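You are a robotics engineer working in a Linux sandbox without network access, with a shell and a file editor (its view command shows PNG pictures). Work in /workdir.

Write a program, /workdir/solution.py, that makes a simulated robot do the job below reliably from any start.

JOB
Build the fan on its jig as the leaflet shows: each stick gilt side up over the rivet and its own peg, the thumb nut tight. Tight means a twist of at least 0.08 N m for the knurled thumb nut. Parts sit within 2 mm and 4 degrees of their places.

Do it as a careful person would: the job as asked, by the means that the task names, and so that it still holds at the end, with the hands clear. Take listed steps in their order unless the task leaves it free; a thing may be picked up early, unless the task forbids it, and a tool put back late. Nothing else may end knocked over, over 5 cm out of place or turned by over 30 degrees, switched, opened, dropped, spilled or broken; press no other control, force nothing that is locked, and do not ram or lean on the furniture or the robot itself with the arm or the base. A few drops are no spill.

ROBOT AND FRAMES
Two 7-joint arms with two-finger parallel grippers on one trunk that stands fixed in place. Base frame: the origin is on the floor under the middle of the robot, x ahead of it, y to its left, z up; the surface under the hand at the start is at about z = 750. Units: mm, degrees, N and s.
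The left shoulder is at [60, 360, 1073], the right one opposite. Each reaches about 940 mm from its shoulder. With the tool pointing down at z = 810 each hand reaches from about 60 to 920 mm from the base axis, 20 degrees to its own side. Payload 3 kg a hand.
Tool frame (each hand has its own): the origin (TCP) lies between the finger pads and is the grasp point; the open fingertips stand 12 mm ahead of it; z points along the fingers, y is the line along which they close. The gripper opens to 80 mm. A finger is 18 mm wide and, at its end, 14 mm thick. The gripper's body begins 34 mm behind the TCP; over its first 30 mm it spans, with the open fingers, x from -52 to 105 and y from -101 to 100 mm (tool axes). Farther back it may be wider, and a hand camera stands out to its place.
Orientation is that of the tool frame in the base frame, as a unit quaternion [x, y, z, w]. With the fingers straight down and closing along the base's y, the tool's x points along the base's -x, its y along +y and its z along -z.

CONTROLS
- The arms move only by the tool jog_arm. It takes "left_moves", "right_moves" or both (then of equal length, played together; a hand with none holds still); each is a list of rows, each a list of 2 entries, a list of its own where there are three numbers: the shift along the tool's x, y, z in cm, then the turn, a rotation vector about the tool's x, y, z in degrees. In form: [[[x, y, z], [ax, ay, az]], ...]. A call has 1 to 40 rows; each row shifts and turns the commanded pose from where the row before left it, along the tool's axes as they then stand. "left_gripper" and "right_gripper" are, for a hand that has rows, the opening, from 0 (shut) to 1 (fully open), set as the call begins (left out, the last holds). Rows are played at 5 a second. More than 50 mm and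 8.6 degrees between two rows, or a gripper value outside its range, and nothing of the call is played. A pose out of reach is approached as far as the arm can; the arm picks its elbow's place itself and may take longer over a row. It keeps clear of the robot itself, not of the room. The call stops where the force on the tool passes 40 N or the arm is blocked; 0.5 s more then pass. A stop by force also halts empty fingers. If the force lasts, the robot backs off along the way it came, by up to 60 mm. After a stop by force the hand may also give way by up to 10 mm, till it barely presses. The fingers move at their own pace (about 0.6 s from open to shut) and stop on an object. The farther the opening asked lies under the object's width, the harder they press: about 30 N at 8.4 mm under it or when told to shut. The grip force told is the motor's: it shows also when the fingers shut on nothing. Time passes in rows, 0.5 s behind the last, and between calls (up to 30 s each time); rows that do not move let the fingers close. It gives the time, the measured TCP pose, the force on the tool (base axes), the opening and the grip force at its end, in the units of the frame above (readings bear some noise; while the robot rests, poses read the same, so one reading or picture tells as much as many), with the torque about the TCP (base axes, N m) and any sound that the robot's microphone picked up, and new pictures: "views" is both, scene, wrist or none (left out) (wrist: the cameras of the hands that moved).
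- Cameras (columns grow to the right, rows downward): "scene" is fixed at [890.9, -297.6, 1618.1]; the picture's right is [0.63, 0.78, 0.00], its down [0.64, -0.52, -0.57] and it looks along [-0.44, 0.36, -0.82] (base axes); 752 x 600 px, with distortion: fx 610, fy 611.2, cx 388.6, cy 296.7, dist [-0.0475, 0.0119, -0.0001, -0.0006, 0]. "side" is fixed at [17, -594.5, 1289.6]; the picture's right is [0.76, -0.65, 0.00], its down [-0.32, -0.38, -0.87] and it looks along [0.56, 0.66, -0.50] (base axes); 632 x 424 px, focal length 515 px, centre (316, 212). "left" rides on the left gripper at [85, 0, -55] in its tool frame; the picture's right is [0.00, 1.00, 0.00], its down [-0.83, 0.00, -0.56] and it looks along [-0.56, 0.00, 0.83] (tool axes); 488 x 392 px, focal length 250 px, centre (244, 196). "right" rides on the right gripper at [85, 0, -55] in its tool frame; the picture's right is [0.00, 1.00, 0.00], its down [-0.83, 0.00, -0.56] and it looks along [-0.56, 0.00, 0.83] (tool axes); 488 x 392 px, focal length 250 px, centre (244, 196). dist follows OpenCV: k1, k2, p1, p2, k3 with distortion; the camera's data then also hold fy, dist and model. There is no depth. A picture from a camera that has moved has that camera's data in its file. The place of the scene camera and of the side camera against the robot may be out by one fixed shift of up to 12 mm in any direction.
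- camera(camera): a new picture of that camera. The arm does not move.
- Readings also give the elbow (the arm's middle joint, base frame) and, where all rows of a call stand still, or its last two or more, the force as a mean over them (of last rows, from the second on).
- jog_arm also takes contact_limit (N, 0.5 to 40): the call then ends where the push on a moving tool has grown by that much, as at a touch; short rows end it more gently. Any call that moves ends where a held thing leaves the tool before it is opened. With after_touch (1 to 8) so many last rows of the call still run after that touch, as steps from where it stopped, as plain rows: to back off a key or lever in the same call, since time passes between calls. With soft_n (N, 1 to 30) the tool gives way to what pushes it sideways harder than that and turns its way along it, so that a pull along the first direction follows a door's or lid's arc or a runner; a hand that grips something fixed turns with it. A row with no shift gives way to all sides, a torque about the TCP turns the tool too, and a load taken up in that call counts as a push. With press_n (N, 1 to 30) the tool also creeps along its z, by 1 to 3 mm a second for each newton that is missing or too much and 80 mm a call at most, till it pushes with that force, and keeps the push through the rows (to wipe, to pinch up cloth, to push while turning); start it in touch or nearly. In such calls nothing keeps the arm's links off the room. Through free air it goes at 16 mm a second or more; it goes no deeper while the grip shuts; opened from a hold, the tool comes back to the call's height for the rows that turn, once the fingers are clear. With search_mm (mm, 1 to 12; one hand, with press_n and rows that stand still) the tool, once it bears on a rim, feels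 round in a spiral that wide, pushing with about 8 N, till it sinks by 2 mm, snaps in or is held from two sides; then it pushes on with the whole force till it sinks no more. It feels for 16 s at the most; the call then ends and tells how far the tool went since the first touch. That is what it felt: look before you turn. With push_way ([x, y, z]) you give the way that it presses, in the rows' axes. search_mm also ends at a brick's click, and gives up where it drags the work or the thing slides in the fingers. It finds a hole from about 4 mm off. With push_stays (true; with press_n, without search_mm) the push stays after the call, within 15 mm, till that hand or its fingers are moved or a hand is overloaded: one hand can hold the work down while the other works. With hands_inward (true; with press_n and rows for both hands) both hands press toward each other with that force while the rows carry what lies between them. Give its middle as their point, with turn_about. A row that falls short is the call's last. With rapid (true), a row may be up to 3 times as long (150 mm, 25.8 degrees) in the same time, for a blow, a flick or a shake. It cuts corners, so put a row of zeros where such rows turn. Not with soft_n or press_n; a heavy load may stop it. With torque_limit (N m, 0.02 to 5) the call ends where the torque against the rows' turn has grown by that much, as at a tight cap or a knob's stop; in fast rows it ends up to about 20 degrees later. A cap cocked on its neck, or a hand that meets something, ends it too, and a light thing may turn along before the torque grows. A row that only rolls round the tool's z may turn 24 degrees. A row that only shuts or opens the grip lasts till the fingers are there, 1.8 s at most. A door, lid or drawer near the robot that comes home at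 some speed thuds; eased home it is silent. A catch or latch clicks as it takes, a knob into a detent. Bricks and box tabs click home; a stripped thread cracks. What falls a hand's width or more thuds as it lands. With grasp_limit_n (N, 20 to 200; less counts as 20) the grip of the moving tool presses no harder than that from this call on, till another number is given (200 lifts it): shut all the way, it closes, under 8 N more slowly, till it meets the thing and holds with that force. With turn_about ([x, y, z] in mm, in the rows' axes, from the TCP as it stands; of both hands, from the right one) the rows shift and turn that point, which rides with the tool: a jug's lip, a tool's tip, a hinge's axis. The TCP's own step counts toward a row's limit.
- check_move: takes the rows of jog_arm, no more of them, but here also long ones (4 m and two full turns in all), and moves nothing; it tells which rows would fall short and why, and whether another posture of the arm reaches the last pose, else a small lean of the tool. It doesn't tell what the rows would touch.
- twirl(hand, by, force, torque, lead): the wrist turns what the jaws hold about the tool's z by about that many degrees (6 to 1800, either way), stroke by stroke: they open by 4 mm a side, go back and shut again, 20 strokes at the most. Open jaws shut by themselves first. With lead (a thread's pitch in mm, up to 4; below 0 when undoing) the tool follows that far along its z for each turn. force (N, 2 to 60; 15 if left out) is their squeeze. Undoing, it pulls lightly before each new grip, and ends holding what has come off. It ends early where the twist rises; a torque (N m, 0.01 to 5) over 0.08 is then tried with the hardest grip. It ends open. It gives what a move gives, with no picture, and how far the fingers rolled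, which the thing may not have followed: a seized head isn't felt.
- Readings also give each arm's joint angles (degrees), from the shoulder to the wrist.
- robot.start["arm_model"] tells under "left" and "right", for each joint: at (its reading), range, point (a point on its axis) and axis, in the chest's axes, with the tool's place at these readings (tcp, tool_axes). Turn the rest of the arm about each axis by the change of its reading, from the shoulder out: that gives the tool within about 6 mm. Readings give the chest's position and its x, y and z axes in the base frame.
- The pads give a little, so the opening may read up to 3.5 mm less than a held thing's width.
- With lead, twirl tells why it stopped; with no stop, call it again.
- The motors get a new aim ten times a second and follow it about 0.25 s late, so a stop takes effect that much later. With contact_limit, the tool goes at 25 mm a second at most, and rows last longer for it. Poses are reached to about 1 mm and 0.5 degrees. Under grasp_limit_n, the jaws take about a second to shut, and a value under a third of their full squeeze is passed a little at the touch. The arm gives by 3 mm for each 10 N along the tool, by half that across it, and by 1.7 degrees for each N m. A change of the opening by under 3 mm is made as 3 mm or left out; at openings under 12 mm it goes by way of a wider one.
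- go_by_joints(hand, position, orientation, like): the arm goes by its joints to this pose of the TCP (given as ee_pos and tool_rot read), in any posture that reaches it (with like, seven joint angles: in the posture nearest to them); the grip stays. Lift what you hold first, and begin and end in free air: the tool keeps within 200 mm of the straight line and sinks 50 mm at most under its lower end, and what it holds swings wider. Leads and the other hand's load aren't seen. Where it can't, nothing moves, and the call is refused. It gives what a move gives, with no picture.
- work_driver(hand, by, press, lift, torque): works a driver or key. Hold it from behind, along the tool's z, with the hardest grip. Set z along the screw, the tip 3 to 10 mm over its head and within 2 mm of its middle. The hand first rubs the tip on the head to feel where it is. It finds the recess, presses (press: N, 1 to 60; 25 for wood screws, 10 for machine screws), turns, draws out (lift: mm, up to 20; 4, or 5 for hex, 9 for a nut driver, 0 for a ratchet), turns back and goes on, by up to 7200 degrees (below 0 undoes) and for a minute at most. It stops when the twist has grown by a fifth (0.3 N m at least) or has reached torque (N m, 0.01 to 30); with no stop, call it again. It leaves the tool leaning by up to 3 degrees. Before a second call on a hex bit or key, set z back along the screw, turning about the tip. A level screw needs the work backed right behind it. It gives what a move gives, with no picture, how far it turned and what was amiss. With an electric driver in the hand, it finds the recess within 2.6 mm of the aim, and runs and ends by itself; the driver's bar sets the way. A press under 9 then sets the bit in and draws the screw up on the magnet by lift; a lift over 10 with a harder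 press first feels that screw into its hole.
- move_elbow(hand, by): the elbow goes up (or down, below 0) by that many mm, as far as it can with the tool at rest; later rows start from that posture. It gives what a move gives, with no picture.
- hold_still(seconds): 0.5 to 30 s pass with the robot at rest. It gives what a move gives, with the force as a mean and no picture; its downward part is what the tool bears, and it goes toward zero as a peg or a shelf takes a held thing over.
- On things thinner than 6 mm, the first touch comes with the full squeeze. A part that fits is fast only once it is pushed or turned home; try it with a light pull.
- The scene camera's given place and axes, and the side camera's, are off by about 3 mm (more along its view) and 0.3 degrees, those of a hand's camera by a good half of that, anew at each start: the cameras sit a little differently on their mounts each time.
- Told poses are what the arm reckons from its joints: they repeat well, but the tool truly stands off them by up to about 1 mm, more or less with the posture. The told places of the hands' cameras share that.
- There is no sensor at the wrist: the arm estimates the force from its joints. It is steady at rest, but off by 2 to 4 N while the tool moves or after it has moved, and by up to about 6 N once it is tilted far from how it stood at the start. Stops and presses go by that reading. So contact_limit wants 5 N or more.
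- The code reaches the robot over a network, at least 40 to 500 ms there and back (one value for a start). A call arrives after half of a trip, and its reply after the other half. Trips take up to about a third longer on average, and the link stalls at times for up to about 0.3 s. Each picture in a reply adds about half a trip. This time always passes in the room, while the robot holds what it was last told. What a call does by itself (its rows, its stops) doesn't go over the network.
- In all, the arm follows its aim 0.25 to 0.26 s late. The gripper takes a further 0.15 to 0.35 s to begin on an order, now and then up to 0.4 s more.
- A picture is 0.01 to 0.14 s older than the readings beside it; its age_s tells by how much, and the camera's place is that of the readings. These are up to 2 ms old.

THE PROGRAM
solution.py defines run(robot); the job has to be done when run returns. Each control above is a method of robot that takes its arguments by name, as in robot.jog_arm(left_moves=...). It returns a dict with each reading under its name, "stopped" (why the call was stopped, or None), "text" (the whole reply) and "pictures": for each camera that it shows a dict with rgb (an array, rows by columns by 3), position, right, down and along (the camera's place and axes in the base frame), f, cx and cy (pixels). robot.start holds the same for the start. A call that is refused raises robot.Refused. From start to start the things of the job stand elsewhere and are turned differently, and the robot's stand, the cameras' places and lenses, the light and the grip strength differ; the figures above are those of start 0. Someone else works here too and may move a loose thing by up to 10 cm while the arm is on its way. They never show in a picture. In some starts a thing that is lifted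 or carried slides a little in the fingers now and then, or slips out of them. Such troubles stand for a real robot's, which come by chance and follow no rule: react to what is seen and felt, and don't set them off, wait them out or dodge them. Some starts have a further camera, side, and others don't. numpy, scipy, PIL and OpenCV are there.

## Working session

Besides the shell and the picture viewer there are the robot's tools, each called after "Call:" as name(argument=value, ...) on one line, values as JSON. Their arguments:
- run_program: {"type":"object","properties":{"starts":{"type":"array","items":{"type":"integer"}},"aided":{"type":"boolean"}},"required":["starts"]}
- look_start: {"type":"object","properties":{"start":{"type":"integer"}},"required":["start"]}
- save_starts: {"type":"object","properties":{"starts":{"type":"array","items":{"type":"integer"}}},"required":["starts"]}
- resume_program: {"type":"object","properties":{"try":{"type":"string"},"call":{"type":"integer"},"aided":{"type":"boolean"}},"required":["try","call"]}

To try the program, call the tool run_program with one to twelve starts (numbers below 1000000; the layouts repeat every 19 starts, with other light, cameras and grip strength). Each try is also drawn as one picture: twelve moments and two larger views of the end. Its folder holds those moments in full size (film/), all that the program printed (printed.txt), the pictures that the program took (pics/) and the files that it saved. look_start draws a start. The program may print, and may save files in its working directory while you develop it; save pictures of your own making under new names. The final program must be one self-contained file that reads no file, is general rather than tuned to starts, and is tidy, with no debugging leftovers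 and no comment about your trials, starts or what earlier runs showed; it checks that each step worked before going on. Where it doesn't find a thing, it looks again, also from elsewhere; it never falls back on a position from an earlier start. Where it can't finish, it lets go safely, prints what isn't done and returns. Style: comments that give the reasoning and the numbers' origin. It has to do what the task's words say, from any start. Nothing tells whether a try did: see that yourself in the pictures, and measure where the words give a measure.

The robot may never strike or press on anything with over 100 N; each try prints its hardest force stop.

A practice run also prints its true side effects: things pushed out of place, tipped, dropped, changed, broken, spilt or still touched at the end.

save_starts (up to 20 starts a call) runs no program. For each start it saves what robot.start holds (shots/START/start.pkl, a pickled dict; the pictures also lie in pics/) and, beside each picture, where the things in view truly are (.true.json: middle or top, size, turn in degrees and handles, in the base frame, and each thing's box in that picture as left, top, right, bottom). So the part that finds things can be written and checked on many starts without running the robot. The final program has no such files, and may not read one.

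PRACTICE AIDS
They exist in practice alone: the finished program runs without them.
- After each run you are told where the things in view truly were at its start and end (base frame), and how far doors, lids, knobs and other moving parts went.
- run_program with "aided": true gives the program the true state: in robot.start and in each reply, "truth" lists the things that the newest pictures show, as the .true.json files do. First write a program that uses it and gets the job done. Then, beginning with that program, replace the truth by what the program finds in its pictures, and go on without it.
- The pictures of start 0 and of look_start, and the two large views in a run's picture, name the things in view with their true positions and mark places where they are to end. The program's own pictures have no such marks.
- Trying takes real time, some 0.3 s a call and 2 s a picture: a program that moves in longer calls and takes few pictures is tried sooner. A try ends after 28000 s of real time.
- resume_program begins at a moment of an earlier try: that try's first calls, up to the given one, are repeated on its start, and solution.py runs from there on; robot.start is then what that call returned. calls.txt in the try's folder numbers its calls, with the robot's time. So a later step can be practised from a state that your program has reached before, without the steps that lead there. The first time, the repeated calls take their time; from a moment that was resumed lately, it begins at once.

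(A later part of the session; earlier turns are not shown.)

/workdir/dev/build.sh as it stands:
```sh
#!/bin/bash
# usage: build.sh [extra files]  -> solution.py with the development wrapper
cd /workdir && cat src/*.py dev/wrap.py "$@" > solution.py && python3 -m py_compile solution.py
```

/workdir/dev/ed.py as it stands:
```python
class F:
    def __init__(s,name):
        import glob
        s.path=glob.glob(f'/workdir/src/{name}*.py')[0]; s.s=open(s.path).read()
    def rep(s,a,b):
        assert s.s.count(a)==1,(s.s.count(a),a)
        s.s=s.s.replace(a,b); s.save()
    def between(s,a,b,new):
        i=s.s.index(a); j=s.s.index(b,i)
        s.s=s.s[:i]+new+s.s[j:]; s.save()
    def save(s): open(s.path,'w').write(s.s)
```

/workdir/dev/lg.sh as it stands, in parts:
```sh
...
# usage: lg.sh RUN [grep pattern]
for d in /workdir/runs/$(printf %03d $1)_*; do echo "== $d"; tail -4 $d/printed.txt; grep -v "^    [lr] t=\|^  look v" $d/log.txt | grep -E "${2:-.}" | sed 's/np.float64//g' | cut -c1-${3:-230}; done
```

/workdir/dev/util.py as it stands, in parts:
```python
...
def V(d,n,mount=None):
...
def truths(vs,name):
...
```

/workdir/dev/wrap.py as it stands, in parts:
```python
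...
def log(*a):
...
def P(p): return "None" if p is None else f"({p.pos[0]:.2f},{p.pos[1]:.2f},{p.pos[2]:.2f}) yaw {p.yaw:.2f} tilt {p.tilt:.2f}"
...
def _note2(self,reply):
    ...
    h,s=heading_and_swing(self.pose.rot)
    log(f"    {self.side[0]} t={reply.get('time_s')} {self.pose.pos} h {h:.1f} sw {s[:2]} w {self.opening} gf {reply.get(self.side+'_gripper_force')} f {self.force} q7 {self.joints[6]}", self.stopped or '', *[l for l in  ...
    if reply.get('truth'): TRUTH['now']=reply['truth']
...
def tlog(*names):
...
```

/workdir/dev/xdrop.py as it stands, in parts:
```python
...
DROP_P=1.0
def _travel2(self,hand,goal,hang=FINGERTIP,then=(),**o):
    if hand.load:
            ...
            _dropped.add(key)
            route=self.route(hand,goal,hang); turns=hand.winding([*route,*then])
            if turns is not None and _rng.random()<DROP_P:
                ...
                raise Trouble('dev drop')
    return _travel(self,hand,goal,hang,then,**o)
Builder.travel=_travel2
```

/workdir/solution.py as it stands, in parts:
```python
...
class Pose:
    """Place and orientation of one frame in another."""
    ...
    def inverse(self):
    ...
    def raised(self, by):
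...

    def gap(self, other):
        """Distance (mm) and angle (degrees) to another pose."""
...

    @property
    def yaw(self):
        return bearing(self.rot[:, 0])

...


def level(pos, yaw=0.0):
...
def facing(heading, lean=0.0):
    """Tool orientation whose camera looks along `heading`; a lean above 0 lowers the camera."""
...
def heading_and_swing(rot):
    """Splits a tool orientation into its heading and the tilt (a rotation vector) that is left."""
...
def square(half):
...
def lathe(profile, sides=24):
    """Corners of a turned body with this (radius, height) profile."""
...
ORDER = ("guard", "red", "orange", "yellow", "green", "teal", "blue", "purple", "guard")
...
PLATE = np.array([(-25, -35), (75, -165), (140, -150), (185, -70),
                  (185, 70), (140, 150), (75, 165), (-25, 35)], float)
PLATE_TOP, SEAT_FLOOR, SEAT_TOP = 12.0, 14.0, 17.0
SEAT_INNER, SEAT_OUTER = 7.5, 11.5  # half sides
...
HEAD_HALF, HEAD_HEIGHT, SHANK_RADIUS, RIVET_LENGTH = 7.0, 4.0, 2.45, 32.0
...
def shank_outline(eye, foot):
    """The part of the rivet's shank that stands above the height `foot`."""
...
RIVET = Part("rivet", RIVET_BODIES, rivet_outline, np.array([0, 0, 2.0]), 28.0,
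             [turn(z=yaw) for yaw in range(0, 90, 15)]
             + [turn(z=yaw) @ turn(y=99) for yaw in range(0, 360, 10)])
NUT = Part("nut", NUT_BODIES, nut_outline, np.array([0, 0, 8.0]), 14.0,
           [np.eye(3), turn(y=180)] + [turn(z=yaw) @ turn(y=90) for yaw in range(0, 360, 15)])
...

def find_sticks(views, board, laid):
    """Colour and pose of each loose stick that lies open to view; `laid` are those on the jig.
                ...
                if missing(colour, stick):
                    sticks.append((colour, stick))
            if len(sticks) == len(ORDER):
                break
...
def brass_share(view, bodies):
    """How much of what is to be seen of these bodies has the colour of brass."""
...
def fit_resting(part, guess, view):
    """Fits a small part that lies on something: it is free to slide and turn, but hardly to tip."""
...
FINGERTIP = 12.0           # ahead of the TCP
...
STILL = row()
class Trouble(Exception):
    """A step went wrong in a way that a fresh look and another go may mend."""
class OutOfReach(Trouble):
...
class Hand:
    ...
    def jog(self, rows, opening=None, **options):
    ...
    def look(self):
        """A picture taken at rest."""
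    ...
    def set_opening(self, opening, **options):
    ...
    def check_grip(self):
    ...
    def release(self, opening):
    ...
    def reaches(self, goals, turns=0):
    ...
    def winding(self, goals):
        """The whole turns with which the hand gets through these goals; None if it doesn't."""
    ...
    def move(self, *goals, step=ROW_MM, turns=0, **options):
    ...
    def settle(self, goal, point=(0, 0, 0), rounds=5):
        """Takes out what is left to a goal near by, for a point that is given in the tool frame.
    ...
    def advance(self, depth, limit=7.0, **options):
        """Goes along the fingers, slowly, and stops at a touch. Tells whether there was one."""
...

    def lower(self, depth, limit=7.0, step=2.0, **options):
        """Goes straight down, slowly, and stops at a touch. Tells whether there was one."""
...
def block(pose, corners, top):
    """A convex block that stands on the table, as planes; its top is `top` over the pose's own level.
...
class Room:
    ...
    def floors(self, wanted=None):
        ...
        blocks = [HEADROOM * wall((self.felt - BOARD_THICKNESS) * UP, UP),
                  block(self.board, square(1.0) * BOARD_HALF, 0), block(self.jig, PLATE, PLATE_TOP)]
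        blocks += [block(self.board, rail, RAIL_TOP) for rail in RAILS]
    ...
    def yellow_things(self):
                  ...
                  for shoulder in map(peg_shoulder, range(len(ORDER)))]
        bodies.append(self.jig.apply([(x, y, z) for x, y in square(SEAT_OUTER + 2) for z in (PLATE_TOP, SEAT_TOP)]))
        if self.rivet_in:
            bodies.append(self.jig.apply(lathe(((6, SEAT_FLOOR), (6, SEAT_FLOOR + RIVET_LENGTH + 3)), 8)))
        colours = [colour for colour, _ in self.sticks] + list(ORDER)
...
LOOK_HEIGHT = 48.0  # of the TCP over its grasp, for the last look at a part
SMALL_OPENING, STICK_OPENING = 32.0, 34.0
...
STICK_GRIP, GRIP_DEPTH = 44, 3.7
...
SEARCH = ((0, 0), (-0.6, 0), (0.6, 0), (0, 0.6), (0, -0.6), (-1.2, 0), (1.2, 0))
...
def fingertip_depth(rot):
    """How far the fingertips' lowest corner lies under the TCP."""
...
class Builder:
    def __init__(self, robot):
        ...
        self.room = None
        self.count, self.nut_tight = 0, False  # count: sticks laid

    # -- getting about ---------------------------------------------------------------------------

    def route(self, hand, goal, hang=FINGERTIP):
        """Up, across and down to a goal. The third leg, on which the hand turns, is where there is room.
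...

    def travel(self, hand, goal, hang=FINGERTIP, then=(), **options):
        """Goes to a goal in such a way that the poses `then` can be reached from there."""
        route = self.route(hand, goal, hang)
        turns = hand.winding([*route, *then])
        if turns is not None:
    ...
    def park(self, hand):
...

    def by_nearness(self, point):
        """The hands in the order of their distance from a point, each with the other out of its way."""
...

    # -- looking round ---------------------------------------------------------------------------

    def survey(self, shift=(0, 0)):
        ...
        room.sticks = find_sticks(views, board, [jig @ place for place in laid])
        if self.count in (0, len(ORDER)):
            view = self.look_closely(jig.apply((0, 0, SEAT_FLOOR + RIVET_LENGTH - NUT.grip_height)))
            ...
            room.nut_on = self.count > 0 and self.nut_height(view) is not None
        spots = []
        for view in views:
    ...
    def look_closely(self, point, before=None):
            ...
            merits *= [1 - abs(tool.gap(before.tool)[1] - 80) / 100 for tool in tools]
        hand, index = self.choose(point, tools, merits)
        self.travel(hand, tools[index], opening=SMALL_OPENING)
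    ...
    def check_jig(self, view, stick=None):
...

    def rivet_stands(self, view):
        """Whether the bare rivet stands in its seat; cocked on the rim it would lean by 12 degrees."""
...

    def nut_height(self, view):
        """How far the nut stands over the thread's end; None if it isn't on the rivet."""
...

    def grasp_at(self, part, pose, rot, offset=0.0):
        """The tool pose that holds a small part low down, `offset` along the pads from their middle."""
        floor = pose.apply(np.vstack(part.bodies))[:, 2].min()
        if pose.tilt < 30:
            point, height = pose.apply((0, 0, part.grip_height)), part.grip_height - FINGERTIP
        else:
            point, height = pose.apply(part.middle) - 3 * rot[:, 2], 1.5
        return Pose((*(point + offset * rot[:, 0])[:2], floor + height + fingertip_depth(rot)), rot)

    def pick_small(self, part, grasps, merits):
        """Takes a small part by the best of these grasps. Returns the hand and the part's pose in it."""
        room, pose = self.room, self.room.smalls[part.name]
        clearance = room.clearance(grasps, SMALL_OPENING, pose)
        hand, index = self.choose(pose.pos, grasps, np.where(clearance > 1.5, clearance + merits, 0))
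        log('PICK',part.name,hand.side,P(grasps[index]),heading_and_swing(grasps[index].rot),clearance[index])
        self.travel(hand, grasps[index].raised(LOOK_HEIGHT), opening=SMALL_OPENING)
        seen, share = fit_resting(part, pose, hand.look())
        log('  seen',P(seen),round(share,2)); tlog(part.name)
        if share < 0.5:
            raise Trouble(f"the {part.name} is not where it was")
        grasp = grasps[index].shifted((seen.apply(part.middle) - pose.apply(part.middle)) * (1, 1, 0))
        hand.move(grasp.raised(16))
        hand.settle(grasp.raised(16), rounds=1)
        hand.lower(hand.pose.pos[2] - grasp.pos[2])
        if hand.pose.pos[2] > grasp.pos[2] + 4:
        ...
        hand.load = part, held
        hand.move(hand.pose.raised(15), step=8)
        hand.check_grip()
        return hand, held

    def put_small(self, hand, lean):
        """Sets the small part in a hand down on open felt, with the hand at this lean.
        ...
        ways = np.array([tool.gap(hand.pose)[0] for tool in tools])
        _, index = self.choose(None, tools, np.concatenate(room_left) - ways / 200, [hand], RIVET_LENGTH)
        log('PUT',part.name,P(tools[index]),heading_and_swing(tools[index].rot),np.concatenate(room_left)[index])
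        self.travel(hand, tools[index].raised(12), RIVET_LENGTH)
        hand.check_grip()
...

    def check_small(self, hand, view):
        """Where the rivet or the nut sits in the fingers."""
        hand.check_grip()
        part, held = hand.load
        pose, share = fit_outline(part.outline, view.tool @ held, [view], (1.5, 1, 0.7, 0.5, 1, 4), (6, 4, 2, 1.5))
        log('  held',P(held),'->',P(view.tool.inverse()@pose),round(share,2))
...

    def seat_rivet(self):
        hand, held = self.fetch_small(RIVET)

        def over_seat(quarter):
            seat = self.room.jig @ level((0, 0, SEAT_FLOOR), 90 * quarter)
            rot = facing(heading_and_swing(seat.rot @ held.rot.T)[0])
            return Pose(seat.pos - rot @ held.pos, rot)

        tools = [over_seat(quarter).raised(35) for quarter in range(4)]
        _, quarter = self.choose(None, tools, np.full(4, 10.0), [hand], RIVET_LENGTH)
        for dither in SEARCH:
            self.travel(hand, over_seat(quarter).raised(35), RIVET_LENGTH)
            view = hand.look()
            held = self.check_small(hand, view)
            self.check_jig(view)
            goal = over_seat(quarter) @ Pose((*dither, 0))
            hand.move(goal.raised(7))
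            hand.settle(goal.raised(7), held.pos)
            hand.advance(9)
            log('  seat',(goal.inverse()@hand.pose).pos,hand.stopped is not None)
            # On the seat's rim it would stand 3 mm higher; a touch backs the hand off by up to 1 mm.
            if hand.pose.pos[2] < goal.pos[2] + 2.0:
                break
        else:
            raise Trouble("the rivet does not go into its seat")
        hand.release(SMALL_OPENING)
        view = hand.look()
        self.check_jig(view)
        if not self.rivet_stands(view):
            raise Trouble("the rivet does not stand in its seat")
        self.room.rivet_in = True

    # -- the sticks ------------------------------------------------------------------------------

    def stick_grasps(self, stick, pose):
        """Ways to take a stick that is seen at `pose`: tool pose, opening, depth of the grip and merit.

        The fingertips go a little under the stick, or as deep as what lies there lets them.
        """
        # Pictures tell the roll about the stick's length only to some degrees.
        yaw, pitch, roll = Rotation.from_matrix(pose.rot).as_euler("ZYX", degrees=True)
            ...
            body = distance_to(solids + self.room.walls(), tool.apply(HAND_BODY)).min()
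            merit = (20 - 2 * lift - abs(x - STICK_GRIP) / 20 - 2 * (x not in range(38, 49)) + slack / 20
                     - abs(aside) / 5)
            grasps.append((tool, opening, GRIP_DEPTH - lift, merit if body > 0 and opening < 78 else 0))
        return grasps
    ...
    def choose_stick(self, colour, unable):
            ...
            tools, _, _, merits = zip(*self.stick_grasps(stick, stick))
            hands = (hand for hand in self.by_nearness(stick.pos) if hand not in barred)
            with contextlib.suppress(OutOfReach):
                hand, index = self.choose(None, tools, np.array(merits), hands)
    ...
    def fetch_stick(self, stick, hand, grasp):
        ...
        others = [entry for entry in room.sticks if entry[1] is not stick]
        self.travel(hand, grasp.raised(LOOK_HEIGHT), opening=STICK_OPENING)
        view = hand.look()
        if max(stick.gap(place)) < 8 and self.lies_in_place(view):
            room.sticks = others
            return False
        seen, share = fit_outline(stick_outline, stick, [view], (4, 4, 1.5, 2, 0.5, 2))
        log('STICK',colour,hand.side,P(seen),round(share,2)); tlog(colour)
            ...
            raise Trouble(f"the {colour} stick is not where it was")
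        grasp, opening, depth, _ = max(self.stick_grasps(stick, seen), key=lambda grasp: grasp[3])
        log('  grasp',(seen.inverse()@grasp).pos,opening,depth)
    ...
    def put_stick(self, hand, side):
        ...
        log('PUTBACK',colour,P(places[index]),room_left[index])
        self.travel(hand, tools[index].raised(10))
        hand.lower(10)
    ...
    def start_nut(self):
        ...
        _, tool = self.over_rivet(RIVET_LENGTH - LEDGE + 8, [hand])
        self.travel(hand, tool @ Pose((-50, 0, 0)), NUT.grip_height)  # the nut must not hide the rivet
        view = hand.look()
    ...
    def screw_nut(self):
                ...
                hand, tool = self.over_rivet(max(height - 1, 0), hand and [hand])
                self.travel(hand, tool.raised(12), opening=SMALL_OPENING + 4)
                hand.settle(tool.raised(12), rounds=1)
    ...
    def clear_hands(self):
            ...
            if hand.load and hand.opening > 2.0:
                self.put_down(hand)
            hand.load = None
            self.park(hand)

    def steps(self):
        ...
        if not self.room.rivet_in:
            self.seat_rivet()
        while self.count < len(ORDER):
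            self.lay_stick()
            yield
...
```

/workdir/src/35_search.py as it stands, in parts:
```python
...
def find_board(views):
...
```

```bash
cd /workdir; grep -n -A75 "^DROP ('guard'" runs/034_start45/log.txt | grep -v "SURVEY\|w 80.1\|w 79" | sed 's/np.float64//g' | cut -c1-200 | tail -42; echo; grep -n -A45 "^PICK rivet right" runs/034_start54/log.txt | grep -v "w 80.1\|w 79" | sed 's/np.float64//g' | cut -c1-220; grep -n "^RIVET" runs/034_start54/log.txt
```

```text
208-  look v030
211-  look v031
214-  look v032
217-  look v033
219-    l t=257.6 [411.5  48.5 855.7] h -90.0 sw [-0.   -0.16] w 32.3 gf 0.0 f [-0.6 -2.1  0. ] q7 -3.7 
220-    l t=258.7 [411.5  48.5 855.7] h -90.0 sw [-0.   -0.16] w 32.3 gf 0.1 f [-0.7 -2.3  0. ] q7 -3.7 
221-  look v034
222-  jig (412.48,50.19,759.59) yaw 0.14 tilt 0.13 0.84
223-RIVET (0.94,-0.52,-0.51) yaw 0.02 tilt 2.37 0.76 1.0
224-  TRUE fan rivet [413.0, 50.0, 789.0] -179.0 0 [773.0, 805.0]
226-    l t=261.8 [281.   50.7 811.7] h -105.2 sw [ 0.02 -0.16] w 32.3 gf 0.0 f [-2.3 -0.9  1.3] q7 1.6 
227-    l t=262.9 [281.   50.7 811.7] h -105.2 sw [ 0.02 -0.16] w 32.3 gf 0.1 f [-2.2 -1.1  1.5] q7 1.6 
228-  look v035
229-    l t=267.7 [279.8  51.1 811. ] h -29.9 sw [0. 0.] w 32.3 gf 0.0 f [-1.2 -2.2  0.6] q7 74.5 
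230-    l t=268.8 [279.9  51.1 811. ] h -29.9 sw [0.11 0.03] w 32.3 gf 0.1 f [-1.3 -2.2  0.5] q7 74.5 
231-  look v036
232-  recognise 13 [((2.81), 'nut', 1, -123, 758), ((2.39), 'nut', 90, -92, 761), ((2.38), 'nut', 92, -107, 760), ((2.35), 'nut', 90, -142, 760), ((2.33), 'nut', 90, 33, 760)]
233-FOUND nut (277.69,57.44,749.80) yaw -1.05 tilt 0.57
234-  TRUE knurled thumb nut [278.0, 57.0, 757.0] -111.0 0 [750.0, 764.0]
235-    check 0 left hand would fall short: row 7 (row 7: joint 1, 7 at its end (1 is at the shoulder); short by 44.0 mm and 0.0 degrees; another posture of the arm reaches the last pose)
236-    check 0 left hand would fall short: row 7 (row 7: joint 1, 7 at its end (1 is at the shoulder); short by 12.0 mm and 0.0 degrees; another posture of the arm reaches the last pose)
237-    check 0 left hand would fall short: row 5, 6, 7 (row 5: joint 1, 7 at its end (1 is at the shoulder); short by 7.0 mm and 7.0 degrees; another posture of the arm reaches the last pose)
238-    check 0 left hand would fall short: row 5, 6, 7 (row 5: joint 1, 7 at its end (1 is at the shoulder); short by 4.0 mm and 6.0 degrees; another posture of the arm reaches the last pose)
239-    l t=274.9 [ 420.1  469.5 1050.6] h -0.1 sw [0. 0.] w 32.3 gf 0.0 f [-1.  -2.   0.8] q7 28.2 
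240-    r t=280.4 [445.  106.8 831.8] h 57.1 sw [-0.1  -2.82] w 33.6 gf 0.1 f [ 0.   0.5 -2.3] q7 5.9 
241-    r t=281.6 [445.  106.8 831.8] h 57.1 sw [-0.1  -2.82] w 33.6 gf 0.1 f [ 0.   0.5 -2.4] q7 5.9 
242-  look v037
243-STICK guard right (417.60,69.68,775.68) yaw 56.66 tilt 13.35 0.8
244-  TRUE fan guard stick [462.0, 135.0, 782.0] 57.0 24 [770.0, 794.0]
245-  TRUE fan guard stick [473.0, -246.0, 770.0] -90.0 0 [769.0, 771.0]
246-  grasp [90.   0.   8.3] 33.635876288659794 3.7
247-    r t=283.2 [465.1 145.7 799.5] h 56.1 sw [-13.2   -3.77] w 33.6 gf 0.1 f [ 0.8  0.4 -0.7] q7 22.0 
248-    r t=284.9 [465.4 145.4 791.8] h 56.1 sw [-13.2   -3.77] w 33.5 gf 0.2 f [ 0.6  0.4 -0.7] q7 22.3 stopped in row 5 (right hand): the force on the tool changed by as much as was asked; the comma
249-    r t=287.2 [465.4 145.4 791.9] h 56.1 sw [-13.2   -3.77] w 0.0 gf 27.2 f [-0.3 -0.3 -1.9] q7 22.3 
250-    r t=288.7 [465.2 145.5 801.7] h 56.1 sw [-13.2   -3.77] w 0.0 gf 27.2 f [ 0.4  0.9 -2.4] q7 21.9 
251-TROUBLE the right hand has lost what it held
252-    r t=289.6 [465.1 145.5 801.6] h 56.1 sw [-13.2   -3.77] w 0.0 gf 27.0 f [ 0.4  0.8 -2.4] q7 21.9 
253-    r t=294.0 [ 421.3 -370.4 1050.6] h 0.2 sw [0.23 0.23] w 0.0 gf 27.6 f [ 0.2  1.1 -1.1] q7 5.0 
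254-    l t=295.0 [ 419.7  469.4 1050.8] h -0.1 sw [0. 0.] w 32.3 gf 0.1 f [-0.4 -1.4  1.3] q7 28.1 
257-  look v038
260-  look v039
263-  look v040

114:PICK rivet right (435.68,-25.88,799.20) yaw -90.00 tilt 180.00 (90.0, array([0., 0., 0.])) 20.0
115-    r t=179.4 [436.5 -26.  845.8] h 89.7 sw [-0.08  0.4 ] w 32.4 gf 0.0 f [ 0.4 -1.1 -0.6] q7 -43.5 
116-    r t=180.7 [436.5 -26.  845.9] h 89.7 sw [-0.08  0.4 ] w 32.4 gf 0.1 f [ 0.4 -1.2 -0.6] q7 -43.5 
117-  look v024
118-  seen (434.27,-24.97,771.19) yaw 80.64 tilt 0.14 0.91
119-  TRUE fan rivet [434.0, -26.0, 789.0] 170.0 0 [773.0, 805.0]
120-    r t=182.4 [435.  -25.6 815.1] h 90.2 sw [-0.16 -0.32] w 32.4 gf 0.0 f [-0.5  0.   0.3] q7 -43.0 
121-    r t=183.8 [433.9 -24.  815.3] h 90.2 sw [-0.16 -0.16] w 32.4 gf 0.1 f [-0.2 -0.8 -0.3] q7 -42.8 
122-    r t=186.7 [433.7 -23.9 799. ] h 90.2 sw [-0.16 -0.16] w 32.4 gf 0.1 f [-0.2 -0.8  0. ] q7 -42.1 
123-    r t=189.4 [433.7 -23.9 799.1] h 90.2 sw [-0.16 -0.16] w 4.2 gf 33.6 f [-0.1 -0.7  0.2] q7 -42.1 
124-    r t=191.0 [433.7 -24.1 813.8] h 90.2 sw [-0.16 -0.16] w 4.2 gf 33.0 f [-0.4 -0.5 -0.9] q7 -42.6 
125-    r t=194.1 [461.3 -91.2 836.6] h 99.1 sw [-0.16  0.01] w 4.2 gf 33.0 f [0.1 0.1 0.3] q7 -60.8 
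126-    r t=195.4 [461.3 -91.2 836.7] h 99.1 sw [-0.16  0.01] w 4.2 gf 33.4 f [0.  0.1 0.2] q7 -60.8 
127-  look v025
128-  held (1.15,0.00,27.91) yaw -170.48 tilt 179.72 -> (-0.05,-0.19,28.25) yaw -170.27 tilt 179.77 1.0
129-  jig (460.76,-92.15,759.75) yaw 89.71 tilt 0.21 0.97
130-    r t=197.1 [460.4 -92.  808.8] h 99.7 sw [ 0.22 -0.26] w 4.2 gf 32.6 f [ 0.3 -0.2 -0.7] q7 -60.7 
131-    r t=198.5 [461.2 -92.5 808.9] h 99.7 sw [ 0.22 -0.26] w 4.2 gf 32.8 f [0.9 0.  0.6] q7 -60.8 
132-    r t=200.0 [461.3 -92.5 809. ] h 99.7 sw [ 0.22 -0.26] w 4.2 gf 32.7 f [0.9 0.1 0.6] q7 -60.8 
133-    r t=201.4 [460.1 -93.  809. ] h 99.7 sw [ 0.22 -0.26] w 4.2 gf 33.1 f [ 0.6  0.4 -1. ] q7 -60.8 
134-    r t=202.8 [460.3 -92.2 808.7] h 99.7 sw [ 0.22 -0.26] w 4.2 gf 32.8 f [ 0.7  0.  -0.1] q7 -60.7 
135-    r t=204.3 [461.7 -91.7 808.5] h 99.7 sw [ 0.3  -0.35] w 4.2 gf 32.9 f [ 0.1 -0.9 -0.7] q7 -60.7 
136-    r t=206.1 [461.3 -91.8 803.6] h 99.7 sw [ 0.3  -0.35] w 4.2 gf 33.0 f [ 0.7 -0.9 -1.4] q7 -60.4 stopped in row 5 (right hand): the force on the tool changed by as much as was asked; the commanded pose now lies on
137-  seat [-0.31 -0.77 -1.6 ] True
138-    r t=208.5 [461.3 -91.8 803.6] h 99.7 sw [ 0.3  -0.35] w 32.2 gf 0.1 f [ 0.7 -0.9 -1.3] q7 -60.4 
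139-    r t=210.3 [460.7 -91.3 843.1] h 99.7 sw [ 0.3  -0.35] w 32.2 gf 0.1 f [-0.2 -0.2 -0.4] q7 -62.2 
140-    r t=211.6 [460.7 -91.3 843. ] h 99.7 sw [ 0.3  -0.35] w 32.2 gf 0.1 f [-0.2 -0.2 -0.4] q7 -62.2 
141-  look v026
142-  jig (460.51,-92.11,759.37) yaw 89.73 tilt 0.23 0.95
143-RIVET (-0.74,2.76,0.19) yaw -0.29 tilt 8.88 0.72 0.84
144-  TRUE fan rivet [461.0, -73.0, 778.0] 180.0 102 [768.0, 789.0]
145-TROUBLE the rivet does not stand in its seat
146-    r t=212.8 [460.7 -91.3 843.1] h 99.7 sw [ 0.3  -0.35] w 32.2 gf 0.1 f [-0.2 -0.2 -0.3] q7 -62.2 
147-    r t=218.1 [ 420.1 -369.7 1052.1] h 0.0 sw [-0.34 -0.11] w 32.2 gf 0.0 f [-0.4  1.5 -0.4] q7 0.4 
148-    l t=219.1 [ 419.   469.8 1049.6] h 0.0 sw [-0.11 -0.23] w 32.5 gf 0.2 f [-0.3  0.  -2.7] q7 9.2 
151-  look v027
154-  look v028
155-    l t=228.9 [619.5 419.9 996.4] h 0.0 sw [-0.12 34.44] w 80.0 gf 0.0 f [ 0.4 -2.1 -3.8] q7 -21.0 
156-    l t=230.1 [619.2 420.2 996.6] h 0.0 sw [ 0.   34.44] w 80.0 gf 0.1 f [ 0.3 -2.  -3.7] q7 -21.0 
157-  look v029
158-    l t=233.4 [619.5  99.8 997.2] h 0.0 sw [-0.12 33.94] w 80.0 gf 0.2 f [ 1.1 -1.7 -2.5] q7 7.8 
159-    l t=234.6 [619.4  99.9 996.8] h 0.0 sw [ 0.   33.94] w 80.0 gf 0.0 f [ 1.  -1.8 -2.7] q7 7.8 
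26:RIVET (-0.10,0.51,0.04) yaw -0.02 tilt 2.36 0.65 0.26
91:RIVET (-0.54,-2.71,0.56) yaw 0.01 tilt 2.16 0.57 0.28
143:RIVET (-0.74,2.76,0.19) yaw -0.29 tilt 8.88 0.72 0.84
172:RIVET (-0.77,-1.46,0.40) yaw -0.00 tilt 1.70 0.64 0.66
212:RIVET (-1.78,-2.26,-0.86) yaw 0.15 tilt 6.40 0.74 0.77
259:RIVET (-2.17,-2.67,-0.61) yaw 0.19 tilt 6.83 0.8 0.79
306:RIVET (-2.16,-2.12,-0.54) yaw 0.16 tilt 6.52 0.88 0.79
353:RIVET (-1.59,-2.65,0.12) yaw 0.02 tilt 2.85 0.68 0.7
419:RIVET (-0.83,-1.90,0.24) yaw -0.03 tilt 3.18 0.69 0.69
```

```bash
cd /workdir; cp runs/034_start45/v037.png /tmp/a1.png; ls runs/034_start45/v*.png | tail -1; ls runs/034_start54/v*.png | tail -1; grep -n -A12 "^STICK guard" runs/034_start54/log.txt | tail -12 | cut -c1-220;  grep -n -A8 "^STICK guard left (417.14" runs/034_start45/log.txt | cut -c1-220; python - <<'E'
import cv2,numpy as np,glob,re
def last(d,pat):
    n=None
    for l in open(d+'/log.txt'):
        m=re.match(r'  look v(\d+)',l)
        if m: n=int(m[1])
        if l.startswith(pat): r=n
    return r
a,b='runs/034_start45','runs/034_start54'
fs=[(a,37),(a,last(a,'STICK')),(b,26),(b,33),(b,last(b,'RIVET')),(b,last(b,'STICK'))]
ims=[cv2.imread(f'{d}/v{n:03d}.png') for d,n in fs]
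cv2.imwrite('/tmp/m.png',np.vstack([np.hstack(ims[:3]),np.hstack(ims[3:])])); print(fs)
E
```

```text
runs/034_start45/v087.png
runs/034_start54/v090.png
388-    l t=628.8 [412.9 -58.9 823.9] h 146.0 sw [ 0.13 -0.44] w 0.0 gf 23.8 f [ 1.1 -1.2 -0.8] q7 -171.3 
--
436:STICK guard right (437.87,-101.66,780.84) yaw 140.70 tilt 19.21 0.93
437-  TRUE fan guard stick [375.0, -49.0, 780.0] 141.0 24 [767.0, 794.0]
438-  TRUE fan guard stick [473.0, -246.0, 770.0] -90.0 0 [769.0, 771.0]
439-  grasp [44.08 -0.01  8.33] 22.50542372881356 3.670157358719689
440-    r t=712.5 [402.7 -75.5 799.9] h 140.8 sw [-19.4   -0.07] w 22.9 gf 0.0 f [-0.2 -0.7  0.1] q7 -26.3 
441-    r t=714.4 [402.8 -75.6 792.5] h 140.9 sw [-19.3   -0.01] w 23.0 gf 0.3 f [ 0.  -0.4  1.1] q7 -25.2 stopped in row 5 (right hand): the force on the tool changed by as much as was asked; the commanded pose now lies
442-TROUBLE the fingers met something beside the guard stick
443-    r t=715.4 [402.8 -75.6 792.5] h 140.8 sw [-19.29  -0.03] w 23.0 gf 0.4 f [ 0.2 -0.4  0.7] q7 -25.2 
444-    r t=722.2 [ 419.5 -370.2 1049.9] h 0.2 sw [-0.23 -0.23] w 22.9 gf 0.0 f [-0.6  0.2 -0.3] q7 31.9 
445-    l t=723.3 [ 418.5  469.9 1050.1] h -0.2 sw [ 0.23 -0.34] w 32.5 gf 0.0 f [ 0.1 -0.8 -1.9] q7 16.7 
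295:STICK guard left (417.14,76.26,776.31) yaw 66.96 tilt 1.43 1.0
296-  TRUE fan guard stick [449.0, 151.0, 774.0] 67.0 1 [772.0, 776.0]
297-  TRUE fan guard stick [473.0, -246.0, 770.0] -90.0 0 [769.0, 771.0]
298-  grasp [43.9  -0.18  8.3 ] 34.50542372881356 3.7
299-    l t=350.8 [448.5 151.6 810.9] h 67.0 sw [0.09 0.35] w 35.0 gf 0.0 f [-0.7 -1.2  1.9] q7 118.9 
300-    l t=352.1 [448.1 152.8 806.3] h 67.0 sw [0.44 0.67] w 35.0 gf 0.1 f [-1.3 -1.9  1.7] q7 118.9 
301-TROUBLE the fingers met something beside the guard stick
302-    l t=353.0 [448.2 152.9 806.4] h 67.0 sw [0.44 0.67] w 35.0 gf 0.1 f [-1.3 -1.9  1.7] q7 118.9 
303-    l t=357.4 [ 420.8  470.3 1049.1] h 0.1 sw [-0.34  0.23] w 35.0 gf 0.0 f [-2.1 -3.   1.2] q7 -36.8 
[('runs/034_start45', 37), ('runs/034_start45', 87), ('runs/034_start54', 26), ('runs/034_start54', 33), ('runs/034_start54', 87), ('runs/034_start54', 90)]
```

View /tmp/m.png

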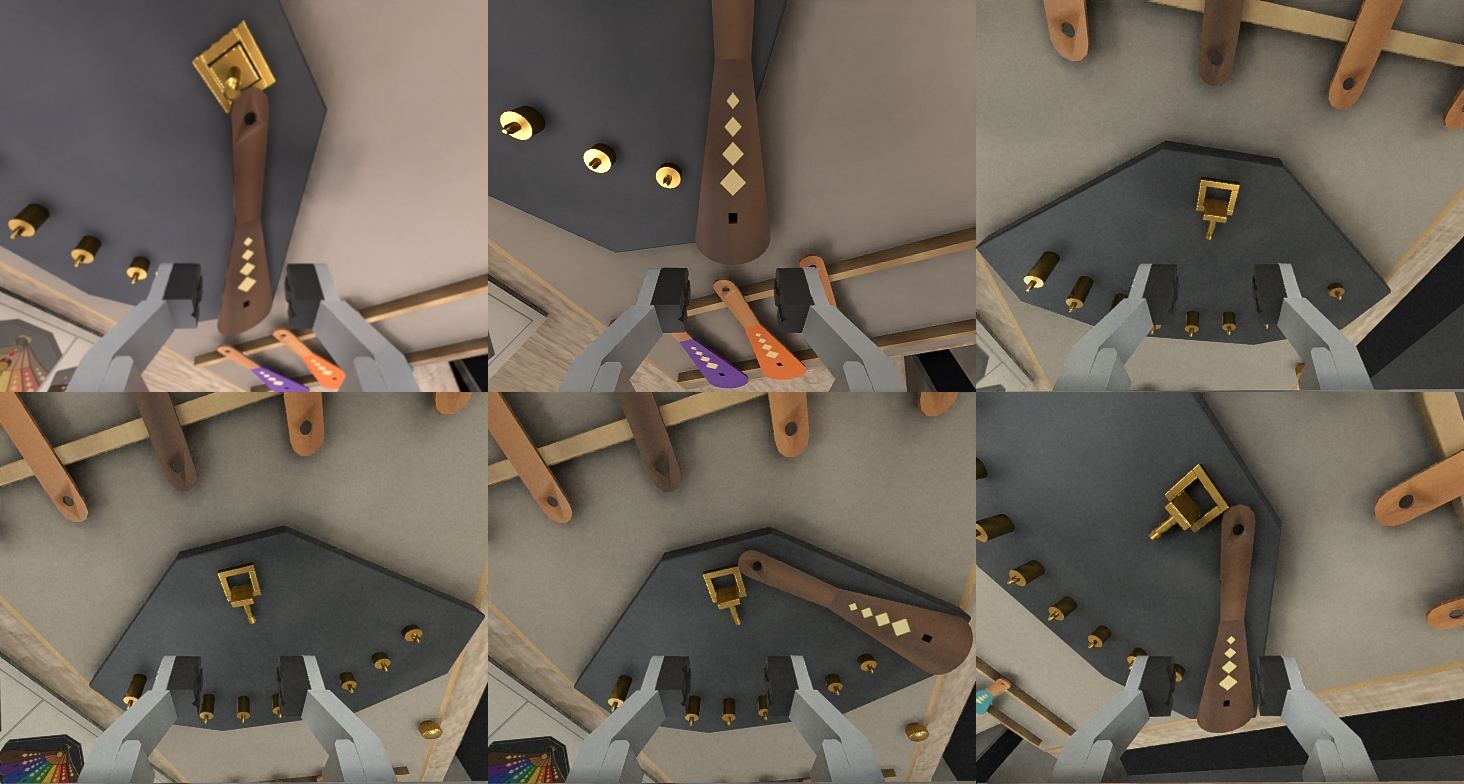

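```bash
cd /workdir; cat > /tmp/a.py <<'E'
exec(open('dev/util.py').read())
import time
log=lambda *a:None
def E(p): return P(p)+' ypr '+str(Rotation.from_matrix(p.rot).as_euler('ZYX',degrees=True))+' mid '+str(p.apply((81.5,0,-1)))
for d,ns,c,c2 in (('runs/034_start45',range(28,34),37,34),('runs/034_start54',range(81,87),90,87)):
    vs=[V(d,n) for n in ns]
    b=find_board(vs)
    t0=time.time(); st=find_sticks(vs,b,[]); print(d,len(st),time.time()-t0)
    g=[p for n,p in st if n=='guard' and abs(p.pos[2]-771.5)>2][0]
    print(' survey',E(g),len(showing(vs,g,stick_outline,0.6)))
    v=V(d,c); v2=V(d,c2)
    print([ (t['centre'],t['yaw'],t['tilt'],t['foot_top_z']) for t in truths([v],'guard')])
    p,s=fit_outline(stick_outline,g,[v],(4,4,1.5,2,.5,2)); print(' close',E(p),s)
    p,s=fit_outline(stick_outline,g,[v],(4,4,4,15,4,2)); print(' close free',E(p),s)
    p,s=fit_outline(stick_outline,p,[v,v2],(4,4,4,15,4,2)); print(' 2 close',E(p),s)
    p,s=fit_outline(stick_outline,g,showing(vs,g,stick_outline,0.6),(4,4,4,20,4,2)); print(' survey again',E(p),s)
    p,s=fit_outline(stick_outline,p,showing(vs,g,stick_outline,0.6)+[v],(4,4,4,20,4,2)); print(' survey+close',E(p),s)
E
python /tmp/a.py
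```

```text
runs/034_start45 9 2.702223062515259Traceback (most recent call last):
  File "/tmp/a.py", line 9, in <module>
    g=[p for n,p in st if n=='guard' and abs(p.pos[2]-771.5)>2][0]
      ~~~~~~~~~~~~~~~~~~~~~~~~~~~~~~~~~~~~~~~~~~~~~~~~~~~~~~~~~^^^
IndexError: list index out of range
```

```bash
cd /workdir; sed -i "s/abs(p.pos\[2\]-771.5)>2\]/abs(abs(p.yaw)-90)>5]/" /tmp/a.py; python /tmp/a.py
```

```text
runs/034_start45 9 2.6389927864074707
 survey (418.21,67.37,772.96) yaw 57.15 tilt 2.85 ypr [57.15 -2.76  0.69] mid [462.38 135.81 775.88] 4
[([462.0, 135.0, 782.0], 57.0, 24, [770.0, 794.0]), ([473.0, -246.0, 770.0], -90.0, 0, [769.0, 771.0])]
 close (417.60,69.68,775.68) yaw 56.66 tilt 13.35 ypr [ 56.66  -3.57 -12.88] mid [462.53 137.57 779.77] 0.8008130081300813
 close free (416.25,67.39,782.52) yaw 56.71 tilt 23.53 ypr [ 56.71  -0.51 -23.53] mid [461.32 135.3  782.33] 0.9186991869918699
 2 close (416.25,67.76,781.72) yaw 56.66 tilt 23.86 ypr [ 56.66  -0.77 -23.85] mid [461.39 135.62 781.89] 0.9427792915531336
 survey again (415.74,67.00,782.37) yaw 56.88 tilt 25.50 ypr [ 56.88  -0.83 -25.49] mid [460.63 135.03 782.64] 0.9897304236200257
 survey+close (415.90,67.08,783.14) yaw 56.88 tilt 25.74 ypr [ 56.88  -0.38 -25.74] mid [460.8  135.1  782.77] 0.9590243902439024
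runs/034_start54 9 2.5440406799316406
 survey (437.99,-102.49,777.53) yaw 141.58 tilt 15.05 ypr [141.58   1.46 -14.98] mid [374.35 -51.67 774.49] 4
[([375.0, -49.0, 780.0], 141.0, 24, [767.0, 794.0]), ([473.0, -246.0, 770.0], -90.0, 0, [769.0, 771.0])]
 close (437.87,-101.66,780.84) yaw 140.70 tilt 19.21 ypr [140.7   -0.61 -19.2 ] mid [375.01 -49.78 780.77] 0.9276018099547512
 close free (437.64,-101.29,778.87) yaw 140.72 tilt 23.85 ypr [140.72  -1.83 -23.79] mid [374.82 -49.38 780.55] 0.9954954954954955
 2 close (437.84,-101.32,778.21) yaw 140.80 tilt 23.10 ypr [140.8   -1.85 -23.02] mid [374.93 -49.51 779.93] 0.9718614718614719
 survey again (436.75,-102.28,776.83) yaw 140.71 tilt 24.77 ypr [140.71  -1.85 -24.7 ] mid [373.95 -50.35 778.55] 0.8964757709251101
 survey+close (437.54,-101.31,778.31) yaw 141.26 tilt 24.51 ypr [141.26  -1.25 -24.48] mid [374.23 -49.99 779.18] 0.7522281639928698
```

```bash
cd /workdir; python - <<'E'
exec(open('dev/ed.py').read())
f=F('45')
f.rep("block(self.jig, PLATE, PLATE_TOP)]","block(self.jig, PLATE, SEAT_FLOOR)]")
f.rep('''        bodies.append(self.jig.apply([(x, y, z) for x, y in square(SEAT_OUTER + 2) for z in (PLATE_TOP, SEAT_TOP)]))
''','''        side = [(x, y, z) for x in (SEAT_INNER - 0.5, SEAT_OUTER + 1) for y in (-SEAT_OUTER - 1, SEAT_OUTER + 1)
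                for z in (SEAT_FLOOR, SEAT_TOP)]
        bodies += [(self.jig @ level((0, 0, 0), yaw)).apply(side) for yaw in (0, 90, 180, 270)]
''')
f.rep('''lathe(((6, SEAT_FLOOR), (6, SEAT_FLOOR + RIVET_LENGTH + 3)), 8)''','''lathe(((12, SEAT_TOP), (6, SEAT_FLOOR + RIVET_LENGTH + 3)), 8)''')

f=F('35')
f.rep('''def find_sticks(''','''def fit_loose_stick(guess, views):
    """A stick mostly lies level, which is more than pictures can tell; a fallen one may lean on something."""
    flat = fit_outline(stick_outline, guess, views, (4, 4, 1.5, 2, 0.5, 2))
    if flat[1] > 0.97:
        return flat
    free = fit_outline(stick_outline, flat[0], views, (4, 4, 4, 20, 4, 2))
    return free if free[1] > flat[1] + 0.03 else flat


def find_sticks(''')
f.rep('''                    sticks.append((colour, stick))
''','''                    sticks.append((colour, fit_loose_stick(stick, showing(views, stick, stick_outline))[0]))
''')

f=F('40')
f.rep('''    def lower(self''','''    def press(self):
        """Presses lightly on what the tool has just touched. Gives the height at which it then rests."""
        self.jog([STILL] * 4, press_n=6)
        return self.pose.pos[2]

    def lower(self''')

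f=F('50')
f.rep('''        self.count, self.nut_tight = 0, False  # count: sticks laid
''','''        self.count, self.nut_tight = 0, False  # count: sticks laid
        self.tried = []  # grasps that came to nothing
''')
f.between('    def travel(','        route = self.route(hand, goal, hang)\n        turns','''    def travel(self, hand, goal, hang=FINGERTIP, above=0.0, then=(), **options):
        """Goes to a place `above` a goal, in such a way that the goal and the poses `then` stay in reach."""
        goal, then = goal.raised(above), [goal, *then]
''')
f.between('    def by_nearness(','    # -- looking round','''    def choose(self, tools, merits, hands=None, hang=FINGERTIP):
        """The hand, and the number of the best of these tool poses that it reaches.

        Poses with a merit of 1 or less are left out, and so are those close to one that was out of reach.
        The other hand is taken out of the way.
        """
        costs = {}
        for hand in self.hands if hands is None else hands:
            strain = np.array([hand.strain(tool) for tool in tools])
            stretch = np.linalg.norm(tools[np.argmax(merits)].pos - hand.shoulder)
            costs[hand] = strain / 100 + np.maximum(strain - 135, 0) / 3 + stretch / 40 - merits
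        usable = np.flatnonzero(np.asarray(merits) > 1)
        for hand in sorted(costs, key=lambda hand: costs[hand].min()) if len(usable) else ():
            self.park(next(other for other in self.hands if other is not hand))
            failed = []
            for index in usable[np.argsort(costs[hand][usable])]:
                if len(failed) < 40 and not tools[index].near(failed, 30, 18):
                    if hand.winding(self.route(hand, tools[index], hang)) is not None:
                        return hand, index
                    failed.append(tools[index])
        raise OutOfReach("no hand can get there")

''')
f.s=f.s.replace("self.choose(None, ","self.choose(").replace("self.choose(point, ","self.choose(").replace("self.choose(pose.pos, ","self.choose("); f.save()
f.rep('''            hands = (hand for hand in self.by_nearness(stick.pos) if hand not in barred)
''','''            hands = [hand for hand in self.hands if hand not in barred]
''')
f.between('        if self.count in (0, len(ORDER)):','        spots = []','''        if self.count == 0:
            room.rivet_in = self.rivet_stands()
        elif self.count == len(ORDER):
            room.nut_on = self.nut_height(self.look_at_seat()) is not None
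''')
f.between('    def rivet_stands(','    def nut_height(','''    def look_at_seat(self, before=None):
        view = self.look_closely(self.room.jig.apply((0, 0, SEAT_FLOOR + RIVET_LENGTH - NUT.grip_height)), before)
        self.check_jig(view)
        return view

    def rivet_stands(self, view=None):
        """Whether the bare rivet stands in its seat; cocked on the rim it would lean by 12 degrees.

        Toppled along the line of sight it looks much the same, so it is looked at from two sides.
        """
        for second in (False, True):
            if second or not view:
                view = self.look_at_seat(view)
            seat = self.room.jig.raised(SEAT_FLOOR)
            rivet, share = fit_outline(lambda eye: shank_outline(eye, HEAD_HEIGHT), seat, [view],
                                       (1, 1, 0.3, 3, 3, 0.1))
            brass = brass_share(view, [rivet.apply(lathe(((1.5, HEAD_HEIGHT), (1.5, 30))))])
            log('RIVET',P(seat.inverse()@rivet),round(share,2),round(brass,2)); tlog('rivet')
            if share < 0.6 or brass < 0.6 or rivet.tilt > 5:
                return False
        return True

''')
f.between('    def grasp_at(','        log(\'  seen\'','''    def grasp_at(self, part, pose, rot, offset=0.0):
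        """The tool pose that holds a small part low down, `offset` along the pads from their middle.

        Where something low is in the fingers' way, it is up to 4 mm higher.
        """
        floor = pose.apply(np.vstack(part.bodies))[:, 2].min()
        if pose.tilt < 30:
            point, height = pose.apply((0, 0, part.grip_height)), part.grip_height - FINGERTIP
        else:
            point, height = pose.apply(part.middle) - 3 * rot[:, 2], 1.5
        return Pose((*(point + offset * rot[:, 0])[:2], floor + height + fingertip_depth(rot)), rot)

    def pick_small(self, part, grasps, merits):
        """Takes a small part by the best of these grasps. Returns the hand and the part's pose in it."""
        room, pose = self.room, self.room.smalls[part.name]
        grasps = grasps + [grasp.raised(4) for grasp in grasps]  # in case something low is in the way
        merits = np.append(merits, merits - 8) - [60 * grasp.near(self.tried, 6, 25) for grasp in grasps]
        clearance = room.clearance(grasps, SMALL_OPENING, pose)
        hand, index = self.choose(grasps, np.where(clearance > 1.5, clearance + merits + 80, 0))
        log('PICK',part.name,hand.side,P(grasps[index]),heading_and_swing(grasps[index].rot),clearance[index])
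        self.tried.append(grasps[index])
        self.travel(hand, grasps[index], above=LOOK_HEIGHT, opening=SMALL_OPENING)
        seen, share = fit_resting(part, pose, hand.look())
''')
f.rep('''

        Where something low is in the fingers' way, it is up to 4 mm higher.
        """''','"""')
f.rep('''        hand.move(hand.pose.raised(15), step=8)
        hand.check_grip()
''','''        hand.move(hand.pose.raised(15), step=8)
        hand.check_grip()
        self.tried = []
''')
f.rep("self.travel(hand, tools[index].raised(12), RIVET_LENGTH)","self.travel(hand, tools[index], RIVET_LENGTH, above=12)")
f.rep('''    def check_small(self, hand, view):
        """Where the rivet or the nut sits in the fingers."""''','''    def check_small(self, hand, view, doubt=0.7):
        """Where the rivet or the nut sits in the fingers; `doubt` is that of its height there, in mm."""''')
f.rep("(1.5, 1, 0.7, 0.5, 1, 4)","(1.5, 1, doubt, 0.5, 1, 4)")
f.between('    def seat_rivet(','    # -- the sticks ---','''    def seat_rivet(self):
        """Sets the rivet's square head in the seat, whose floor is the jig's plate.

        A touch on the plate beside the seat tells the height at which the head is home, and with that
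        how far under the camera it hangs, which one picture cannot.
        """
        hand, held = self.fetch_small(RIVET)

        def over_seat(quarter, ahead=0.0):
            seat = self.room.jig @ level((ahead, 0, SEAT_FLOOR), 90 * quarter)
            rot = facing(heading_and_swing(seat.rot @ held.rot.T)[0])
            return Pose(seat.pos - rot @ held.pos, rot)

        _, quarter = self.choose([over_seat(k) for k in range(4)], np.full(4, 10.0), [hand], RIVET_LENGTH)
        self.travel(hand, over_seat(quarter, 30), RIVET_LENGTH, above=7, then=[over_seat(quarter)])
        hand.check_grip()
        if not hand.advance(14):
            raise Trouble("the rivet does not meet the plate")
        log('  touch',hand.pose.pos[2])
        home = hand.press()
        log('  home',home,held.pos,self.room.jig.pos[2]); tlog('rivet')
        for dither in SEARCH:
            self.travel(hand, over_seat(quarter), above=35)
            view = hand.look()
            self.check_jig(view)
            held.pos[2] = home - self.room.jig.pos[2] - SEAT_FLOOR
            held = self.check_small(hand, view, 0.1)
            goal = over_seat(quarter) @ Pose((*dither, 0))
            hand.move(goal.raised(7))
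            hand.settle(goal.raised(7), held.pos)
            hand.advance(11)
            log('  seat',(goal.inverse()@hand.pose).pos,hand.stopped is not None)
            z=hand.press()
            log('  pressed',z-home)
            if z < home + 1.5:  # the seat's rim is 3 mm high
                break
        else:
            raise Trouble("the rivet does not go into its seat")
        hand.release(SMALL_OPENING)
        view = hand.look()
        self.check_jig(view)
        if not self.rivet_stands(view):
            raise Trouble("the rivet does not stand in its seat")
        self.room.rivet_in = True

''')
f.rep('''                     - abs(aside) / 5)
''','''                     - abs(aside) / 5 - 5 * tool.near(self.tried, 9, 10))
''')
f.rep("merit = (20 - 2 * lift","merit = (25 - 2 * lift")
f.rep("self.travel(hand, grasp.raised(LOOK_HEIGHT), opening=STICK_OPENING)","self.travel(hand, grasp, above=LOOK_HEIGHT, opening=STICK_OPENING)")
f.rep("seen, share = fit_outline(stick_outline, stick, [view], (4, 4, 1.5, 2, 0.5, 2))","seen, share = fit_loose_stick(stick, [view])")
f.between('        grasp, opening, depth, _ = max(','        room.sticks = others\n        held','''        grasps = sorted(self.stick_grasps(stick, seen), key=lambda grasp: -grasp[3])
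        grasps = [grasp for grasp in grasps[:10] if grasp[3] > 1]
        grasp, opening, depth, _ = next((grasp for grasp in grasps if hand.reaches([grasp[0].raised(10), grasp[0]])),
                                        [None] * 4)
        if grasp is None:
            raise Trouble(f"there is no way to take the {colour} stick")
        log('  grasp',(seen.inverse()@grasp).pos,opening,depth)
        self.tried.append(grasp)
        hand.move(grasp.raised(10), opening=opening)
        shallow = depth < GRIP_DEPTH - 0.5
        if shallow:
            hand.settle(grasp.raised(10), rounds=1)
        if hand.lower(hand.pose.pos[2] - grasp.pos[2] + 3 * shallow, step=3):
            hand.press()  # a touch backs the hand off by a millimetre, half of the stick's thickness
        log('  down',hand.pose.pos[2]-grasp.pos[2])
        if hand.pose.pos[2] > grasp.pos[2] + depth + 0.5:
            raise Trouble(f"the fingers met something beside the {colour} stick")
        hand.set_opening(0)
''')
f.rep('''        hand.check_grip()
        return True
''','''        hand.check_grip()
        self.tried = []
        return True
''')
f.rep("self.travel(hand, tools[index].raised(10))","self.travel(hand, tools[index], above=10)")
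f.rep("self.travel(hand, tool.raised(12), opening=SMALL_OPENING + 4)","self.travel(hand, tool, above=12, opening=SMALL_OPENING + 4)")
f.rep("self.travel(hand, tool @ Pose((-50, 0, 0)), NUT.grip_height)","self.travel(hand, tool @ Pose((-50, 0, 0)), NUT.grip_height, then=[tool])")
f.rep('''                self.put_down(hand)
''','''                self.put_down(hand)
            elif hand.opening < 10:
                hand.set_opening(12)  # a stick that has turned on edge reads like empty fingers
''')
f.rep('''            self.seat_rivet()
''','''            self.seat_rivet()
            yield
''')
f=F('10')
f.rep('''    @property
    def yaw''','''    def near(self, others, mm, degrees):
        return any(np.linalg.norm(self.pos - other.pos) < mm and self.gap(other)[1] < degrees for other in others)

    @property
    def yaw''')
E
sed -i 's/def _travel2(self,hand,goal,hang=FINGERTIP,then=(),\*\*o):/def _travel2(self,hand,goal,hang=FINGERTIP,above=0.0,then=(),**o):/; s/route=self.route(hand,goal,hang); turns=hand.winding(\[\*route,\*then\])/route=self.route(hand,goal.raised(above),hang); turns=hand.winding([*route,goal,*then])/; s/return _travel(self,hand,goal,hang,then,\*\*o)/return _travel(self,hand,goal,hang,above,then,**o)/' dev/xdrop.py
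sed -i 's/ q7 {self.joints\[6\]}"/ q {np.round(self.joints).astype(int)}"/' dev/wrap.py
dev/build.sh dev/xdrop.py; python -m pyflakes solution.py 2>/dev/null | head
```

```text
(no output)
```

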